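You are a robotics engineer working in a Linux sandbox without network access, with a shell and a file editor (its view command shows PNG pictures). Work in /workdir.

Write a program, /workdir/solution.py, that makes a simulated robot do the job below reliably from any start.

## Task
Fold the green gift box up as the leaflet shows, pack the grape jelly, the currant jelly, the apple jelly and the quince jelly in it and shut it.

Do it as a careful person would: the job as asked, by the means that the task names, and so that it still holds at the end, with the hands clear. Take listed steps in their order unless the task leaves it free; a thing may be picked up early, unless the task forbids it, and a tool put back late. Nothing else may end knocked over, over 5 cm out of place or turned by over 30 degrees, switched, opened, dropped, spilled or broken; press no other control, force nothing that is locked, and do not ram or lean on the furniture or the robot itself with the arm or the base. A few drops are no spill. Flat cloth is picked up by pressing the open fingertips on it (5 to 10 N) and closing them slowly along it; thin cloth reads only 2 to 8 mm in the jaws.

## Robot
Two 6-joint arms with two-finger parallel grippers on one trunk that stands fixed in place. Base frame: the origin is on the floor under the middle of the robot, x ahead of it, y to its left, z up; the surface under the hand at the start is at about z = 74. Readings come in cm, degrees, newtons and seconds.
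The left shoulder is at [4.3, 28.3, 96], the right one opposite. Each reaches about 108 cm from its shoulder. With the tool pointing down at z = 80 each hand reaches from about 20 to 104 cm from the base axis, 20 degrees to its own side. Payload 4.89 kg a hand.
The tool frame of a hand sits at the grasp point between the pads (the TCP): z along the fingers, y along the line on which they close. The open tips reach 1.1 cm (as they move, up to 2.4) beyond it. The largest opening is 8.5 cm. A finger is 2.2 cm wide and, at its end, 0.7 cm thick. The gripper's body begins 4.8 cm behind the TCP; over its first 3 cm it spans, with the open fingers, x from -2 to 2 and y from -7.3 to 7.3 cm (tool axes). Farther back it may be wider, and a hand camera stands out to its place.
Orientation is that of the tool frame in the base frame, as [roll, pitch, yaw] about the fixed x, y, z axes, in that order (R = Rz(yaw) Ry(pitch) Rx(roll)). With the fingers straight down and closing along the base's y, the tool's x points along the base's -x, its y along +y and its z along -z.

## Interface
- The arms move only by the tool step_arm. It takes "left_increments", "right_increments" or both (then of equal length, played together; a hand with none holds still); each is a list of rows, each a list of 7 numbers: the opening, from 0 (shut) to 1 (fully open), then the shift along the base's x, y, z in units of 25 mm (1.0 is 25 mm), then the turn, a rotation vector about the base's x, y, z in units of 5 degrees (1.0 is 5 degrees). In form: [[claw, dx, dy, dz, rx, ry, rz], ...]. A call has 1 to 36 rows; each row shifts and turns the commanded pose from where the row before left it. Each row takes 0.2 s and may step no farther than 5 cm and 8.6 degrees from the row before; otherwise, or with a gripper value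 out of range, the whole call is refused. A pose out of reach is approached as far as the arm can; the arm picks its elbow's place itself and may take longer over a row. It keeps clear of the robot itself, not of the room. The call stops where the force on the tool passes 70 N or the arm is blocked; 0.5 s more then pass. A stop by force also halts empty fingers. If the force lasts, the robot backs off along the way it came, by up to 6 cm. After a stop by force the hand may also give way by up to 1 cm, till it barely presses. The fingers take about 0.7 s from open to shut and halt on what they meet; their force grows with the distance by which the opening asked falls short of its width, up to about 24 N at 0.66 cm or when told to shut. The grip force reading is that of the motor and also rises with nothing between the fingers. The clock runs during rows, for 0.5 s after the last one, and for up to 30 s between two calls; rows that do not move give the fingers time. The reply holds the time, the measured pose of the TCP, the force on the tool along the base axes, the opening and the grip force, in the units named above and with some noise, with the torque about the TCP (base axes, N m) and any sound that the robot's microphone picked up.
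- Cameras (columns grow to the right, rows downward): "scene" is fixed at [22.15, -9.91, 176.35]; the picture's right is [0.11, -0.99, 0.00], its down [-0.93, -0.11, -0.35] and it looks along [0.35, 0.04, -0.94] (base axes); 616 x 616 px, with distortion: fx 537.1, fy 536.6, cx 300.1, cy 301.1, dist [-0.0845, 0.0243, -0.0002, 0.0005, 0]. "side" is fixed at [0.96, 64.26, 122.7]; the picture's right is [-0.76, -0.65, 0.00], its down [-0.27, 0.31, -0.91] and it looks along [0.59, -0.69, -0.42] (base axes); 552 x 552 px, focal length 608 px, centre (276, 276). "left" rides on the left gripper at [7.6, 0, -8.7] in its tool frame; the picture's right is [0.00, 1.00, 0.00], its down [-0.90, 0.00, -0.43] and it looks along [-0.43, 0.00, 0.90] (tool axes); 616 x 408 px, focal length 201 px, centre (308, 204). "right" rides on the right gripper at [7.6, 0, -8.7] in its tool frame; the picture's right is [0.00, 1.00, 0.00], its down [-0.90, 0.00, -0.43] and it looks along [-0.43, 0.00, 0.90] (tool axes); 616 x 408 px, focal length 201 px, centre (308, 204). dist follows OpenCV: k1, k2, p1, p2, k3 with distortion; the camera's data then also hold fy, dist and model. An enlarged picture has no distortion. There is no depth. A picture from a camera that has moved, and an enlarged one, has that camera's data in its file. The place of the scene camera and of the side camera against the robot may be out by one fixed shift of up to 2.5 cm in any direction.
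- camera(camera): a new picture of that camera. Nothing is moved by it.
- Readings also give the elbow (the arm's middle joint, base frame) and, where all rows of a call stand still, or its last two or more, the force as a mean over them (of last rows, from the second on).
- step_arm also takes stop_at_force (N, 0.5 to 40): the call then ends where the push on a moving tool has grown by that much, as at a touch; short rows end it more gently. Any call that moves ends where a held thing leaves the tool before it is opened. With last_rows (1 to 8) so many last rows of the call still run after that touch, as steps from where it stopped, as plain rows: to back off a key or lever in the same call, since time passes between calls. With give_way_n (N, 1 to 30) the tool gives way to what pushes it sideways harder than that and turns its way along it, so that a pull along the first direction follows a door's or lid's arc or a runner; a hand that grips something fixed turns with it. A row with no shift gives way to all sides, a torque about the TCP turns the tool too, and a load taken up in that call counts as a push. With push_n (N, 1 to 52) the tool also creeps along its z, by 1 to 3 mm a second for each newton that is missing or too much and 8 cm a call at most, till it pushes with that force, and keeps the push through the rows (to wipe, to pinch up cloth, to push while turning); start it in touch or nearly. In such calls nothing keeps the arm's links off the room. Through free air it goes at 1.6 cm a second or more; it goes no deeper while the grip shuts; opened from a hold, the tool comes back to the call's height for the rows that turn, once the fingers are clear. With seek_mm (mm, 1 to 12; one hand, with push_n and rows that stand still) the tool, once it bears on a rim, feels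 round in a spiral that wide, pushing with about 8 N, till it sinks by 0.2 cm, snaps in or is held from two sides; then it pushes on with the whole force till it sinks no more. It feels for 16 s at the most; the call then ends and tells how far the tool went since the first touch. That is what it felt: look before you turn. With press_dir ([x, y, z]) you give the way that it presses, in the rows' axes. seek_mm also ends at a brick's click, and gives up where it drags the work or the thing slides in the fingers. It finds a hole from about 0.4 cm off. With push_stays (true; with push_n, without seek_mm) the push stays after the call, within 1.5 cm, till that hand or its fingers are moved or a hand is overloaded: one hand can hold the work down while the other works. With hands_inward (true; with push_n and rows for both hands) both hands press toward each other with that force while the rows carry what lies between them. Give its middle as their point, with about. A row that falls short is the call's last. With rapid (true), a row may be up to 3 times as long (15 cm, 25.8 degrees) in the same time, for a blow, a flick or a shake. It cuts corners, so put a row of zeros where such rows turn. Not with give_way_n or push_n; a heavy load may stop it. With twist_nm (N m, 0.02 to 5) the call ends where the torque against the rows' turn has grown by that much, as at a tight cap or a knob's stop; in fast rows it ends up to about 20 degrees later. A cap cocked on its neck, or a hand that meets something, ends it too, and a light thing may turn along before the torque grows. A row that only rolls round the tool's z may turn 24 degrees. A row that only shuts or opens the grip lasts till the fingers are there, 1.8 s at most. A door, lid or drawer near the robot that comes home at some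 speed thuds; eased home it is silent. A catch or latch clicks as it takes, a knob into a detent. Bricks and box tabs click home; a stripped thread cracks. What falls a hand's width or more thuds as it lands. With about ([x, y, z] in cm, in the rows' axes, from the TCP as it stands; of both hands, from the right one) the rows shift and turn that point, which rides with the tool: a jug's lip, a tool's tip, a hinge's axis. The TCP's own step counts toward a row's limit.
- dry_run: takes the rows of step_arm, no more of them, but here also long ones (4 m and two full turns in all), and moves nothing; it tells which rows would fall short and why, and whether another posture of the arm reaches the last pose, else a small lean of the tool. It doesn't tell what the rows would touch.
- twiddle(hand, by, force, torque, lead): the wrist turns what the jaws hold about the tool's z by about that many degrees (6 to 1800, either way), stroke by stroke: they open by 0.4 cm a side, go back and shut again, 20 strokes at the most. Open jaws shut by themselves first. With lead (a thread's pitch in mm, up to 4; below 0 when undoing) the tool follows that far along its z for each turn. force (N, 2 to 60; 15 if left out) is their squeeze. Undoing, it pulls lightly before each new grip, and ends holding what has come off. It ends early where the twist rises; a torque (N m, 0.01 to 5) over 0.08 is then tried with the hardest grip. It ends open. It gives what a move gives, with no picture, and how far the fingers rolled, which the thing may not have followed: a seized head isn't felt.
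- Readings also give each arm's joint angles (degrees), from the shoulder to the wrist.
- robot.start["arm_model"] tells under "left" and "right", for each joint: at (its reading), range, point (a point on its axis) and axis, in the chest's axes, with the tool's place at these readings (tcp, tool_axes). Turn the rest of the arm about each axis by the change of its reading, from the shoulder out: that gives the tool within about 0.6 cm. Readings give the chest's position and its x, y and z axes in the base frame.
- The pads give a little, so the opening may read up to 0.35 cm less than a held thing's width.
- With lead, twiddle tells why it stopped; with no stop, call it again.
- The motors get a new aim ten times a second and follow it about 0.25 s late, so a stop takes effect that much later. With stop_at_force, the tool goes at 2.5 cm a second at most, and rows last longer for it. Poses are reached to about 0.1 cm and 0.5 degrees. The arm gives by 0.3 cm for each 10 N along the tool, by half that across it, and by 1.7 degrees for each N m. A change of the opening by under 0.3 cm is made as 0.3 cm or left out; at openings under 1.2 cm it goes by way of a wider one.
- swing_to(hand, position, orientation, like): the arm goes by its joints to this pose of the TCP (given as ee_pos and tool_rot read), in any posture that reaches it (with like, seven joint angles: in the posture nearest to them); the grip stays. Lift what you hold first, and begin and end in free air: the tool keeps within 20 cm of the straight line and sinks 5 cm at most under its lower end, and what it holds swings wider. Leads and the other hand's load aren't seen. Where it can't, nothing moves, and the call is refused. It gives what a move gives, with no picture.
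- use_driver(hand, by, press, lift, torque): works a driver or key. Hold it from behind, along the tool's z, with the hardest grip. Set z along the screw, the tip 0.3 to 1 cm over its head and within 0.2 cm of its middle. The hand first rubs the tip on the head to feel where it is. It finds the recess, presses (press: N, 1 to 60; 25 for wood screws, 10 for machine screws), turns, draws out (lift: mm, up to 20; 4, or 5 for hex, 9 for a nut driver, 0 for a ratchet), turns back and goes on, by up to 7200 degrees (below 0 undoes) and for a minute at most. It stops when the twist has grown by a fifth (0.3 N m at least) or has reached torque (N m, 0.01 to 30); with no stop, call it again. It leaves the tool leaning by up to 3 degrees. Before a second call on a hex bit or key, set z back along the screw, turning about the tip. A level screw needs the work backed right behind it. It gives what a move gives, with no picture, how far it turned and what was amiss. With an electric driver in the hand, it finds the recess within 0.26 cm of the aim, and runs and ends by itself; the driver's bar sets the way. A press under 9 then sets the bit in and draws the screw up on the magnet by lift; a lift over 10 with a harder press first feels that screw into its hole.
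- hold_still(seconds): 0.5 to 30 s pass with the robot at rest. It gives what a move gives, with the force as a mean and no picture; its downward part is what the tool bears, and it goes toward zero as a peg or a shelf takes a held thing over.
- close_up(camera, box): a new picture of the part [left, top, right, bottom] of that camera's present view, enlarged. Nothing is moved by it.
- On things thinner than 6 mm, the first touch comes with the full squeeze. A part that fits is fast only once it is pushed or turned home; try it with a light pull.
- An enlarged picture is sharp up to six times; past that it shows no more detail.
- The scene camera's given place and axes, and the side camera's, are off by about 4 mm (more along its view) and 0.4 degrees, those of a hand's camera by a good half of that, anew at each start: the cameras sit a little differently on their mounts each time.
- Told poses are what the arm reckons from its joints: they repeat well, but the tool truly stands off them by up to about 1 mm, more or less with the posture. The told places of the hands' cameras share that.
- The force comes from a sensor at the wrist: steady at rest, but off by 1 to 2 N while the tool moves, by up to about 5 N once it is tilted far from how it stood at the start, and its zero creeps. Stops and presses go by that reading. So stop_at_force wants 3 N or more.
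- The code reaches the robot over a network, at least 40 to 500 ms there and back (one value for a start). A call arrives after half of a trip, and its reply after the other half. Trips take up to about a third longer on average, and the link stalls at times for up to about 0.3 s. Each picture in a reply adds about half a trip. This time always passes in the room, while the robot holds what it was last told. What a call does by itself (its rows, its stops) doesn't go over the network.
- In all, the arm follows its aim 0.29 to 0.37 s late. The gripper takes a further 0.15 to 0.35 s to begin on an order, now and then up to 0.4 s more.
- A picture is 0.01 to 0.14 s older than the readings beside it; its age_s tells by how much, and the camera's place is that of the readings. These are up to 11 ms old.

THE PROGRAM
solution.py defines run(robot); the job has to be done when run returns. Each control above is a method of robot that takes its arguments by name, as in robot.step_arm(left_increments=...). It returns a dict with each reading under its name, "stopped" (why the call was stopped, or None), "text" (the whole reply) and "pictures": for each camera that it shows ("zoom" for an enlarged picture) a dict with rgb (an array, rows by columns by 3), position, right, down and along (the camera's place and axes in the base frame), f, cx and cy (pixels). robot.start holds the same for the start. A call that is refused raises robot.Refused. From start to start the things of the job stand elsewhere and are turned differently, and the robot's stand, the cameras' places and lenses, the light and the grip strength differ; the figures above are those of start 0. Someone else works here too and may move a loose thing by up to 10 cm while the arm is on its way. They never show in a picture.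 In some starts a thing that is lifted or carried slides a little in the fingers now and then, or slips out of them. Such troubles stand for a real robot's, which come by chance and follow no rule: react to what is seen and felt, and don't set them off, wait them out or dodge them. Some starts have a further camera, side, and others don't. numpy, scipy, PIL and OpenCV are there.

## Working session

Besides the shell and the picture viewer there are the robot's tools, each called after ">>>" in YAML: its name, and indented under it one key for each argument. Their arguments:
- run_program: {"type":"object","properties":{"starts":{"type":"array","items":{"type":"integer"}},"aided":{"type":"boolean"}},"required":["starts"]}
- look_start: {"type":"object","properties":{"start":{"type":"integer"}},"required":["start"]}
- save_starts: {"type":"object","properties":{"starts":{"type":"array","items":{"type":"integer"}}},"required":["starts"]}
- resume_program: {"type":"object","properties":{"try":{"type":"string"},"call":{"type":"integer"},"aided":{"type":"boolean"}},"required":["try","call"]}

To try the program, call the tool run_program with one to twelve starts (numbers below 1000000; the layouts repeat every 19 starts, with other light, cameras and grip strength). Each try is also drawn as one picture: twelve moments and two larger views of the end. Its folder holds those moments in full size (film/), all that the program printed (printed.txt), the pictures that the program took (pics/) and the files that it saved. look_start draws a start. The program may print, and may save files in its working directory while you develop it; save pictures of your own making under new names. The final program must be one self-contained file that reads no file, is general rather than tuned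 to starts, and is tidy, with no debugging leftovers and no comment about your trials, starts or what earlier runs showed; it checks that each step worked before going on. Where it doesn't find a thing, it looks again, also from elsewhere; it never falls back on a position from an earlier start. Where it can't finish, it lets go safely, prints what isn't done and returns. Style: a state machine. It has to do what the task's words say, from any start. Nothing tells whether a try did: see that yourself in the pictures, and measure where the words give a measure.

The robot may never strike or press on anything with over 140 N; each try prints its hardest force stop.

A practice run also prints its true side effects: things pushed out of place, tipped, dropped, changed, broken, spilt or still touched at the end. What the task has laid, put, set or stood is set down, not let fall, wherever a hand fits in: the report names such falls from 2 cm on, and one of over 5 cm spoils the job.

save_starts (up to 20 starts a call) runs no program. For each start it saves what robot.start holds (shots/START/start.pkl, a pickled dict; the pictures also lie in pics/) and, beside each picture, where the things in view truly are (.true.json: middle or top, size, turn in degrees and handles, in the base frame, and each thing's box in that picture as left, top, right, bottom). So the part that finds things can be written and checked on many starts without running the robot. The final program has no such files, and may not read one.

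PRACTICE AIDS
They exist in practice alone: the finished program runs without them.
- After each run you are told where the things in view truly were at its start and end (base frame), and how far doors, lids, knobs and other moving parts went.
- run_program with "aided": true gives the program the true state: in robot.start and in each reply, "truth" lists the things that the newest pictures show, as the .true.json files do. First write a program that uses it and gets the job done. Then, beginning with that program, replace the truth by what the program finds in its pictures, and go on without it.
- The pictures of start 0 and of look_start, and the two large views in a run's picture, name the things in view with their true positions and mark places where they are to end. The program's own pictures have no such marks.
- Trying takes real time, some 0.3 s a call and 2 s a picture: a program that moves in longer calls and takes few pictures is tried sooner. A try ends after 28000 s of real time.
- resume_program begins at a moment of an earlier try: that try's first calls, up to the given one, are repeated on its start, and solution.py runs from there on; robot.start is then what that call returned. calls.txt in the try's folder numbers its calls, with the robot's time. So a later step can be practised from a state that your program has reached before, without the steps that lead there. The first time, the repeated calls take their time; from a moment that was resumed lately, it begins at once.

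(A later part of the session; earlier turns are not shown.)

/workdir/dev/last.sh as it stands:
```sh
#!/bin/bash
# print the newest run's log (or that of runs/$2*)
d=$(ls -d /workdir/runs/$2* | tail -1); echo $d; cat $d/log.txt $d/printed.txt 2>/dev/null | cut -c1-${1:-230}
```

```bash
cd /workdir/dev && ./last.sh 190 023 | head -70; ./last.sh 190 032
```

```text
/workdir/runs/023_start9
press  e [-0.08 -1.93  0.36] F [-0.7 -1.1 18.2] Fo [-0.  -0.5  0.1] Rs=86 Ls=87 Rfe=83 Lfe=82 Lbe=82 | [68.0, -3.2, 74.1] -178.0 t0 t=165.5 
ear  e [4.79 5.07 1.42] F [-0.4  0.6  0.3] Fo [-0.2 -1.4 18.6] Rs=90 Ls=87 Rfe=83 Lfe=82 Rbe=139 Lbe=82 | [68.0, -3.2, 74.1] -178.0 t0 t=171.2 
done  e [ 5.75 10.26  8.02] F [ 0.3 -0.3 -0.3] Fo [-0.1 -1.5 19. ] Rs=87 Ls=87 Rfe=83 Lfe=82 Rbe=82 Lbe=82 | [68.0, -3.2, 74.1] -178.0 t0 t=181.6 
ears  e [-0.08 -1.92  0.36] F [-0.1 -1.5 19. ] Fo [ 0.3 -0.3 -0.3] Rs=87 Ls=87 Rfe=83 Lfe=82 Rbe=82 Lbe=82 | [68.0, -3.2, 74.1] -178.0 t0 t=181.6 
press  e [-0.08 -1.92  0.36] F [-0.3 -1.2 18.6] Fo [ 2.4 -0.2  0. ] Rs=87 Ls=87 Rfe=83 Lfe=82 Rbe=82 Lbe=82 | [68.0, -3.3, 74.1] -178.0 t0 t=185.3 
pinch  e [8.67 3.46 1.87] F [ 1.1 -0.4 -0.6] Fo [-0.2 -0.4 -0.5] Rs=90 Ls=87 Rfe=83 Lfe?=82 Rbe=82 Lbe=82 | [68.3, -8.9, 74.2] -177.0 t0 t=202.2 
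0.28
lifted  e [8.66 3.49 6.38] F [ 1.   0.  -1.2] Fo [-0.1 -0.4 -0.6] Rs=78 Ls?=87 Rfe=83 Lfe?=82 Rbe=82 Lbe=82 | [68.1, -8.9, 76.9] -177.0 t13 t=204.1 
under  e [  4.73 -18.11   0.69] F [ 1.  -1.5 -0.3] Fo [ 0.9  0.1 -0.9] Rs=77 Ls?=87 Rfe=83 Lfe=82 Rbe=82 Lbe=82 | [68.1, -8.9, 76.9] -177.0 t13 t=206.8 
down  e [8.63 3.53 1.93] F [1.2 0.3 0.2] Fo [ 0.9 -1.9 -0.4] Rs=90 Ls?=87 Rfe=83 Lfe=82 Rbe=82 Lbe=82 fw=8 wt=4 iw=4 | [68.4, -9.0, 74.3] -177.0 t0 t=209.1 
press  e [8.68 3.53 1.79] F [ 1.3  0.8 13.1] Fo [ 1.  -2.3 -0.3] Rs=90 Ls?=87 Rfe=83 Lfe=82 Rbe=82 Lbe=82 fw=9 wt=4 iw=4 | [68.3, -9.0, 74.1] -177.0 t0 t=211.2 
up  e [  4.67 -16.87   4.03] F [ 0.5 -1.7 -1.4] Fo [ 1.8  0.1 13.9] Rs=90 Ls?=87 Rfe=83 Lfe=82 Rbe=82 Lbe=82 fw=23 wt=9 iw=8 | [68.3, -9.0, 74.2] -177.0 t0 t=213.5 
up  e [  4.73 -13.83   7.51] F [ 0.3 -2.4 -1.1] Fo [ 1.3  0.6 13.8] Rs=90 Ls?=87 Rfe=87 Lfe=83 Rbe=82 Lbe=82 fw=48 wt=9 iw=8 | [68.3, -9.0, 74.2] -177.0 t0 t=215.4 
up  e [ 4.74 -9.61  9.49] F [-0.2 -2.1  1. ] Fo [ 1.1  0.8 13.4] Rs=90 Ls?=87 Rfe=89 Lfe=88 Rbe=82 Lbe=82 fw=77 wt=8 iw=7 | [68.3, -9.0, 74.1] -177.0 t0 t=217.5 
back  e [  4.71 -16.24   5.  ] F [ 0.7 -0.4 -0.3] Fo [ 1.9  0.8 14. ] Rs=90 Ls?=87 Rfe=86 Lfe=82 Rbe=82 Lbe=82 fw=42 wt=1 iw=1 | [68.3, -9.0, 74.1] -177.0 t0 t=225.0 
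rest  e [  4.71 -16.33   4.95] F [ 0.8 -0.4 -0.2] Fo [ 0.6 -0.4 -0.1] Rs=90 Ls?=87 Rfe=86 Lfe=82 Rbe=82 Lbe=82 fw=42 wt=1 iw=1 | [68.3, -9.0, 74.2] -177.0 t0 t=228.0 
press  e [0.03 5.01 0.35] F [ 2.6 -2.8 29. ] Fo [-0.8 -0.6  0.3] Rs=90 Ls=85 Rfe=86 Lfe=82 Rbe=82 Lbe=82 fw=42 wt=1 iw=1 | [68.3, -9.0, 74.1] -177.0 t0 t=243.9 
wall  e [-0.01 -8.66  9.06] F [-0.3 -1.8  1.1] Fo [ 2.1 -3.  28.7] Rs=90 Ls=84 Rfe=89 Lfe=89 Rbe=82 Lbe=82 fw=86 wt=4 iw=4 | [68.3, -9.0, 74.1] -177.0 t0 t=246.9 
roll45  e [-0.01 -5.65  8.48] F [-2.  -3.3  2.7] Fo [ 2.6 -2.1 28.8] Rs=90 Ls=84 Rfe=90 Lfe=92 Rbe=82 Lbe=82 fw=91 wt=31 iw=13 | [68.3, -9.1, 74.1] -177.0 t0 t=250.0 
roll80  e [-0.01 -4.26  6.34] F [-0.6 -1.3  4.3] Fo [ 2.4 -2.1 29.2] Rs=90 Ls=86 Rfe=90 Lfe=95 Rbe=82 Lbe=82 fw=90 wt=66 iw=13 | [68.3, -9.1, 74.1] -177.0 t0 t=252.6 
roll115  e [-0.05 -2.02  3.97] F [-1.1 -0.4  4.1] Fo [ 1.8 -2.1 28.8] Rs=90 Ls=90 Rfe=90 Lfe=93 Rbe=82 Lbe=82 fw=90 wt=97 iw=13 | [68.3, -9.1, 74.1] -177.0 t0 t=254.6 
roll135  e [-0.05 -2.55  2.74] F [-0.8  1.6  5.3] Fo [ 2.6 -1.9 29.2] Rs=90 Ls=90 Rfe=90 Lfe=91 Rbe=82 Lbe=82 fw=90 wt=98 iw=32 | [68.3, -9.1, 74.1] -177.0 t0 t=256.6 
roll155  e [ 0.01 -3.54  1.67] F [-1.8  2.2  3.5] Fo [ 2.1 -2.4 28.9] Rs=90 Ls=90 Rfe=90 Lfe=90 Rbe=82 Lbe=82 fw=90 wt=98 iw=54 | [68.3, -9.1, 74.1] -177.0 t0 t=258.7 
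roll170  e [ 0.02 -4.11  1.55] F [ 1.  15.2  5.7] Fo [ 2.1 -2.4 28.9] Rs=90 Ls=90 Rfe=90 Lfe=90 Rbe=82 Lbe=82 fw=89 wt=97 iw=63 | [68.3, -9.1, 74.1] -177.0 t0 t=260.5 
roll182  e [ 0.08 -4.51  1.61] F [ 0.2 26.5  7.9] Fo [  2.1 -10.1  29.7] Rs=90 Ls=90 Rfe=90 Lfe=90 Rbe=82 Lbe=82 fw=89 wt=96 iw=64 | [68.2, -8.7, 74.1] -177.0 t0 t=262.3 
roll186  e [ 0.08 -4.7   1.64] F [ 0.1 27.1  7.6] Fo [  1.4 -13.3  29.3] Rs=90 Ls=90 Rfe=90 Lfe=90 Rbe=82 Lbe=82 fw=89 wt=94 iw=67 | [68.2, -8.6, 74.1] -177.0 t0 t=263.7 
open  e [ 0.04 -3.06  6.96] F [-0.7 -0.3 -0.1] Fo [  1.8 -12.1  29.5] Rs=90 Ls=90 Rfe=87 Lfe=88 Rbe=82 Lbe=82 fw=52 wt=56 iw=36 | [68.2, -8.6, 74.1] -177.0 t0 t=265.6 
/workdir/runs/032_start9
table STOP e [ 0.01 32.52 -0.03] F [ 0.4 -0.1  0.7] Fo [-0.3 -0.5  0.9] bw=33 flap=1 | [67.7, 0.1, 78.2] -177.0 t33 t=393.2 
press  e [ 0.2  17.82  0.3 ] F [-5.3 -3.5 42.1] Fo [ 0.1 -0.1  0. ] bw=33 flap=1 | [67.7, 0.1, 78.2] -177.0 t33 t=397.1 
in  e [ 0.04 31.71 -0.02] F [1.9 9.1 1.2] Fo [-5.4 -3.7 42.2] bw=33 flap=1 | [67.7, 0.1, 78.2] -177.0 t33 t=398.8 
in  e [ 0.04 31.71 -0.01] F [ 0.2 21.5  0.5] Fo [-5.1 -4.2 42.4] bw=33 flap=1 | [67.7, 0.1, 78.2] -177.0 t33 t=400.3 
arc  e [ 0.05 31.32  1.71] F [ 0.6 18.9  3.5] Fo [-5.3 -4.1 42.2] bw=33 flap=25 | [67.7, 0.1, 78.2] -177.0 t33 t=402.4 
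arc  e [ 0.04 27.17  3.71] F [-1.1  3.  -0.7] Fo [-5.1 -3.7 42.3] bw=33 flap=96 | [67.7, 0.1, 78.2] -177.0 t33 t=404.9 
table STOP e [-14.4   21.52  -0.03] F [-0.7  0.6  2.3] Fo [ 3.2 -1.2  5.5] bw=33 flap=54 | [67.7, 0.1, 78.2] -177.0 t33 t=417.7 
press  e [ 0.2  17.8   0.35] F [-3.1 -6.6 43.9] Fo [-0.1  0.1  0.6] bw=33 flap=54 | [67.7, 0.1, 78.2] -177.0 t33 t=421.6 
in  e [-13.53  21.52  -0.03] F [-7.6 -0.3  0.6] Fo [-2.8 -6.8 44.1] bw=33 flap=54 | [67.7, 0.1, 78.2] -177.0 t33 t=423.3 
in  e [-13.5   21.53  -0.  ] F [-21.5  -0.4   1. ] Fo [-1.8 -6.7 45. ] bw=33 flap=54 | [67.7, 0.1, 78.2] -177.0 t33 t=424.8 
arc  e [-13.15  21.6    1.59] F [-19.2   1.6   2.3] Fo [-0.2 -4.6 44.8] bw=33 Lw=22 flap=54 | [67.7, 0.1, 78.2] -177.0 t33 t=426.9 
arc  e [-9.02 21.49  3.5 ] F [-3.7  1.1 -0.4] Fo [-0.6 -4.4 44.3] bw=33 Lw=95 flap=54 | [67.7, 0.1, 78.2] -177.0 t33 t=429.4 
over  e [-6.34 22.99  1.45] F [-1.9  0.7  3.1] Fo [-0.9 -4.4 44.2] bw=33 Lw=158 flap=54 | [67.7, 0.1, 78.2] -177.0 t33 t=434.2 
done  e [-9.3  22.96  7.99] F [-0.3 -0.4 -0.3] Fo [-0.9 -4.4 44.2] bw=33 Lw=95 flap=54 | [67.7, 0.1, 78.2] -177.0 t33 t=445.1 
table STOP e [14.28 21.54 -0.02] F [1.5 0.4 3. ] Fo [ 1.9 -1.8  5.7] bw=33 Lw=95 flap=54 | [67.7, 0.1, 78.2] -177.0 t33 t=452.9 
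press  e [ 0.17 17.87  0.39] F [-2.5 -6.6 43.8] Fo [-0.6  0.4  1.1] bw=33 Lw=95 flap=54 | [67.7, 0.1, 78.2] -177.0 t33 t=456.7 
in  e [13.61 21.51 -0.02] F [10.8 -1.2  6.7] Fo [-3.  -6.4 43. ] bw=33 Lw=95 flap=54 | [67.7, 0.1, 78.2] -177.0 t33 t=458.4 
in  e [13.61 21.51 -0.  ] F [23.1  1.6  9.9] Fo [-3.8 -6.2 42.5] bw=33 Lw=95 flap=54 | [67.7, 0.1, 78.2] -177.0 t33 t=459.9 
arc  e [13.28 21.54  1.65] F [21.8  1.1  2.8] Fo [-3.6 -6.4 43. ] bw=33 Rw=23 Lw=95 flap=54 | [67.7, 0.1, 78.2] -177.0 t33 t=462.0 
arc  e [ 9.17 21.52  3.91] F [3.1 0.2 1.8] Fo [-2.9 -6.8 43.4] bw=33 Rw=94 Lw=95 flap=54 | [67.7, 0.1, 78.2] -177.0 t33 t=464.5 
over  e [ 6.39 23.01  1.43] F [2.8 0.3 2.5] Fo [-2.9 -6.5 43.7] bw=33 Rw=158 Lw=95 flap=54 | [67.7, 0.1, 78.2] -177.0 t33 t=469.3 
done  e [ 9.37 22.99  7.94] F [-0.1  0.5 -1. ] Fo [-2.6 -6.7 44. ] bw=33 Rw=94 Lw=95 flap=54 | [67.7, 0.1, 78.2] -177.0 t33 t=480.2 
free  e [-1.12  8.95 26.82] F [-0.4 -0.8 -0.9] Fo [ 0.2 -0.4  0.1] bw?=33 Rw=94 Lw?=95 flap=54 | [67.7, 0.1, 78.2] -177.0 t33 t=489.4 
grip  e [  1.34 -17.3    0.94] F [-0.4 -0.7  1.2] Fo [-0.2 -0.5 -0.3] bw=33 Rw=94 Lw?=95 flap=54 | [67.7, 0.1, 78.2] -177.0 t33 t=499.9 
4.08
over  e [ 3.41 -1.34  2.76] F [-1.  -0.4 -0.5] Fo [ 0.1 -0.4 -0.7] bw=35 Rw=94 Lw?=95 flap=54 | [67.6, 1.3, 74.1] -177.0 t0 t=505.3 
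down STOP e [ 3.33 -1.37  1.23] F [-1.1 -0.1  0.8] Fo [ 0.3 -0.4 -0.4] bw=35 Rw=94 Lw?=95 flap=54 | [67.6, 1.3, 74.1] -177.0 t0 t=507.4 
grip  e [-16.44  46.09   0.94] F [-0.  -0.4 -0.3] Fo [-0.3 -0.1  0.8] bw?=35 Rw?=94 Lw=95 flap=54 | [67.6, 1.3, 74.1] -177.0 t0 t=525.1 
4.08
over  e [3.41 3.37 2.74] F [ 0.7  0.2 -0.5] Fo [-0.8 -0.7  0.4] bw=35 Rw=94 Lw?=95 flap?=54 | [67.6, 1.3, 74.1] -177.0 t0 t=532.0 
down STOP e [3.4  3.34 1.24] F [-0.3 -0.3  0.8] Fo [-0.8 -0.4  0.5] bw=35 Rw=94 Lw?=95 flap?=54 | [67.7, 1.3, 74.1] -177.0 t0 t=534.0 
grip  e [-12.14 -19.5    0.95] F [-0.5 -0.3  0.5] Fo [-0.2  0.2  0. ] bw?=35 Rw=94 Lw=95 flap=54 | [67.7, 1.3, 74.1] -177.0 t0 t=549.9 
4.04
over  e [-3.34 -1.4   2.78] F [-0.6 -0.4 -0.1] Fo [ 0.   0.1 -0.1] bw=35 Rw?=94 Lw=95 flap=54 | [67.7, 1.3, 74.1] -177.0 t0 t=555.5 
down STOP e [-3.4  -1.38  1.24] F [-0.1 -0.1  1.8] Fo [-0.2 -0.1  0.1] bw=35 Rw?=94 Lw=95 flap=54 | [67.7, 1.3, 74.1] -177.0 t0 t=557.5 
grip  e [-12.71  38.54   0.94] F [0.2 0.2 0.2] Fo [-0.3 -0.3  0.6] bw?=35 Rw=94 Lw=95 flap=54 | [67.7, 1.3, 74.1] -177.0 t0 t=572.8 
4.08
over  e [-3.46  3.37  2.79] F [-0.2  0.  -1.1] Fo [-0.3 -0.6  0.9] bw=35 Rw?=94 Lw=95 flap?=54 | [67.7, 1.3, 74.1] -177.0 t0 t=579.2 
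down STOP e [-3.45  3.34  1.25] F [ 0.3 -0.2  1. ] Fo [-0.6 -0.5  1.1] bw=35 Rw?=94 Lw=95 flap?=54 | [67.7, 1.3, 74.1] -177.0 t0 t=581.3 
up  e [ 0.05  8.38 16.89] F [ 0.4  0.7 -0.2] Fo [-0.2 -1.  -0.4] bw=86 lid=6 Rw=94 Lw=94 flap=54 | [67.7, 1.3, 74.1] -177.0 t0 t=603.4 
lid30  e [ 0.02  2.96 15.14] F [0.5 1.1 1.3] Fo [-0.3 -1.  -0.4] bw=90 lid=29 Rw=94 Lw=94 flap=54 | [67.7, 1.3, 74.1] -177.0 t0 t=606.8 
lid64  e [0.06 2.33 8.34] F [0.4 0.2 1.9] Fo [-0.2 -0.9 -0.6] bw=90 lid=62 Rw=94 Lw=94 flap=54 | [67.7, 1.3, 74.1] -177.0 t0 t=609.4 
ready  e [-0.04 -9.53 10.44] F [-0.2 -0.6  1. ] Fo [0.6 0.5 0.9] bw=90 lid=62 Rw=94 Lw=94 flap=54 | [67.7, 1.3, 74.1] -177.0 t0 t=612.4 
tuck  e [-0.01 -6.67  8.17] F [-0.6 -4.  -0.1] Fo [1.3 3.6 3.2] bw=90 lid=62 Rw=94 Lw=94 flap=107 | [67.7, 1.3, 74.1] -177.0 t0 t=615.0 
in  e [-0.06 -7.15  6.2 ] F [-1.6 -3.5  0.2] Fo [1.6 2.6 4. ] bw=90 lid=73 Rw=94 Lw=94 flap=106 | [67.7, 1.3, 74.1] -177.0 t0 t=617.4 
away  e [0.06 1.79 6.95] F [0.3 2.1 2.2] Fo [ 0.3 -0.4  0.4] bw=90 lid=75 Rw=94 Lw=94 flap=98 | [67.7, 1.3, 74.1] -177.0 t0 t=620.4 
down  e [ 0.06 -1.44  5.15] F [2.1 2.3 6.8] Fo [ 0.2 -0.2  0.2] bw=90 lid=92 Rw=94 Lw=94 flap=88 | [67.7, 1.3, 74.1] -177.0 t0 t=622.8 
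press  e [ 0.06 -1.44  5.15] F [2.1 2.3 6.8] Fo [ 0.2 -0.2  0.2] bw=90 lid=92 Rw=94 Lw=94 flap=88 | [67.7, 1.3, 74.1] -177.0 t0 t=622.8 
rel  e [ 0.1  -1.46  5.81] F [ 0.7  0.1 -0.5] Fo [ 0.3 -0.3  0.3] bw=88 lid=95 Rw=94 Lw=94 flap=85 | [67.7, 1.3, 74.1] -177.0 t0 t=630.7 
rel  e [ 0.09 -1.42  9.89] F [ 0.4 -0.1 -0.9] Fo [ 0.1 -0.4  0.2] bw=88 lid=95 Rw=94 Lw=94 flap=85 | [67.7, 1.3, 74.1] -177.0 t0 t=633.5 
later  e [ 0.09 -1.42  9.89] F [ 0.6 -0.  -0.6] Fo [ 0.5 -0.4  0.2] bw=88 lid=95 Rw=94 Lw=94 flap=85 | [67.7, 1.3, 74.1] -177.0 t0 t=654.5 
```

```bash
cd /workdir && grep -H -i "dragged" runs/*/log.txt runs/*/printed.txt | cut -c1-200; grep -n "drag" dev/e*.py | cut -c1-200; ls -la --time-style=full-iso runs | tail -30; cat runs/032_start9/calls.txt | tail -3 | cut -c1-200; ls runs/032_start9
```

```text
runs/014_start9/printed.txt:dragged  e [ 1.41 -0.67  5.39] F [-0.6 -0.4  0. ] Fo [-0.3  0.   0.1]  | [68.4, -2.6, 74.2] -176.0 t0 t=12.3 
runs/016_start9/printed.txt:dragged  e [0.27 0.06 7.88] F [ 0.9 -0.   0. ] Fo [ 0.4 -0.  -0.1]  | [68.5, -3.1, 74.2] -178.0 t0 t=13.4 
runs/022_start28/printed.txt:dragged  e [0.38 0.14 7.96] F [-0.1 -0.5  0.5] Fo [-0.1  0.2  0.1]  | [68.6, -3.0, 74.2] -179.0 t0 t=12.4 
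runs/022_start6/printed.txt:dragged  e [-0.49  1.14  7.84] F [-0.  -0.2 -0.5] Fo [-0.4  0.2 -0.6]  | [67.5, -1.7, 74.2] -180.0 t0 t=16.4 
runs/022_start9/printed.txt:dragged  e [0.38 0.13 7.88] F [ 0.5 -0.6  0.3] Fo [ 0.1 -0.1  0. ]  | [68.5, -3.0, 74.2] -178.0 t0 t=13.7 
dev/e10.py:3:    if not g.mock: g.drag(g.F,(68,-3),180)
dev/e14.py:3:    if not g.mock: g.drag(g.F,(68,-3),180)
drwxr-xr-x  4 agent agent 4096 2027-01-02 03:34:23.157873460 +0000 013_start9
drwxr-xr-x  4 agent agent 4096 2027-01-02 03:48:44.377909785 +0000 014_start9
drwxr-xr-x  4 agent agent 4096 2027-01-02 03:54:26.453924214 +0000 015_start9
drwxr-xr-x  4 agent agent 4096 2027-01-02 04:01:52.849943042 +0000 016_start9
drwxr-xr-x  4 agent agent 4096 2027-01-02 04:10:24.753964633 +0000 017_start9
drwxr-xr-x  4 agent agent 4096 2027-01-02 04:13:31.097972493 +0000 018_start9
drwxr-xr-x  4 agent agent 4096 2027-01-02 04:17:51.605983480 +0000 019_start9
drwxr-xr-x  4 agent agent 4096 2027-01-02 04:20:28.493990098 +0000 020_start9
drwxr-xr-x  4 agent agent 4096 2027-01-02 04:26:31.210005397 +0000 021_start9
drwxr-xr-x  4 agent agent 4096 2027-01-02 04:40:45.486041428 +0000 022_start28
drwxr-xr-x  4 agent agent 4096 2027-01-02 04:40:40.446041216 +0000 022_start6
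drwxr-xr-x  4 agent agent 4096 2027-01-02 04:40:58.266041967 +0000 022_start9
drwxr-xr-x  4 agent agent 4096 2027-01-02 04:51:46.078069291 +0000 023_start9
drwxr-xr-x  4 agent agent 4096 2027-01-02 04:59:42.434089383 +0000 024_start9
drwxr-xr-x  4 agent agent 4096 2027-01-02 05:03:23.002098686 +0000 025_start9
drwxr-xr-x  4 agent agent 4096 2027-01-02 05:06:12.398105831 +0000 026_start9
drwxr-xr-x  4 agent agent 4096 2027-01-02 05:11:25.030119017 +0000 027_start9
drwxr-xr-x  4 agent agent 4096 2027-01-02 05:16:43.486132449 +0000 028_start9
drwxr-xr-x  4 agent agent 4096 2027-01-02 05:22:07.066146097 +0000 029_start9
drwxr-xr-x  4 agent agent 4096 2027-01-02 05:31:20.986169461 +0000 030_start9
drwxr-xr-x  4 agent agent 4096 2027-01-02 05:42:06.086196670 +0000 031_start9
drwxr-xr-x  4 agent agent 4096 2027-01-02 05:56:10.198232273 +0000 032_start9
drwxr-xr-x  4 agent agent 4096 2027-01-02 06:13:10.146275293 +0000 033_start19
drwxr-xr-x  4 agent agent 4096 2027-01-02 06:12:40.602274047 +0000 033_start20
drwxr-xr-x  4 agent agent 4096 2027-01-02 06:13:10.618275313 +0000 033_start24
drwxr-xr-x  4 agent agent 4096 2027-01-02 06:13:16.246275550 +0000 033_start25
drwxr-xr-x  4 agent agent 4096 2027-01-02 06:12:36.302273865 +0000 033_start27
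drwxr-xr-x  4 agent agent 4096 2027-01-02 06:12:44.178274198 +0000 033_start31
drwxr-xr-x  4 agent agent 4096 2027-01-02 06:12:40.442274040 +0000 033_start33
drwxr-xr-x  4 agent agent 4096 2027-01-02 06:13:08.170275210 +0000 033_start37
318 633.7 s close_up
319 654.5 s hold_still
320 654.7 s close_up
calls.txt
film
film.png
log.txt
pics
printed.txt
solution.py
```

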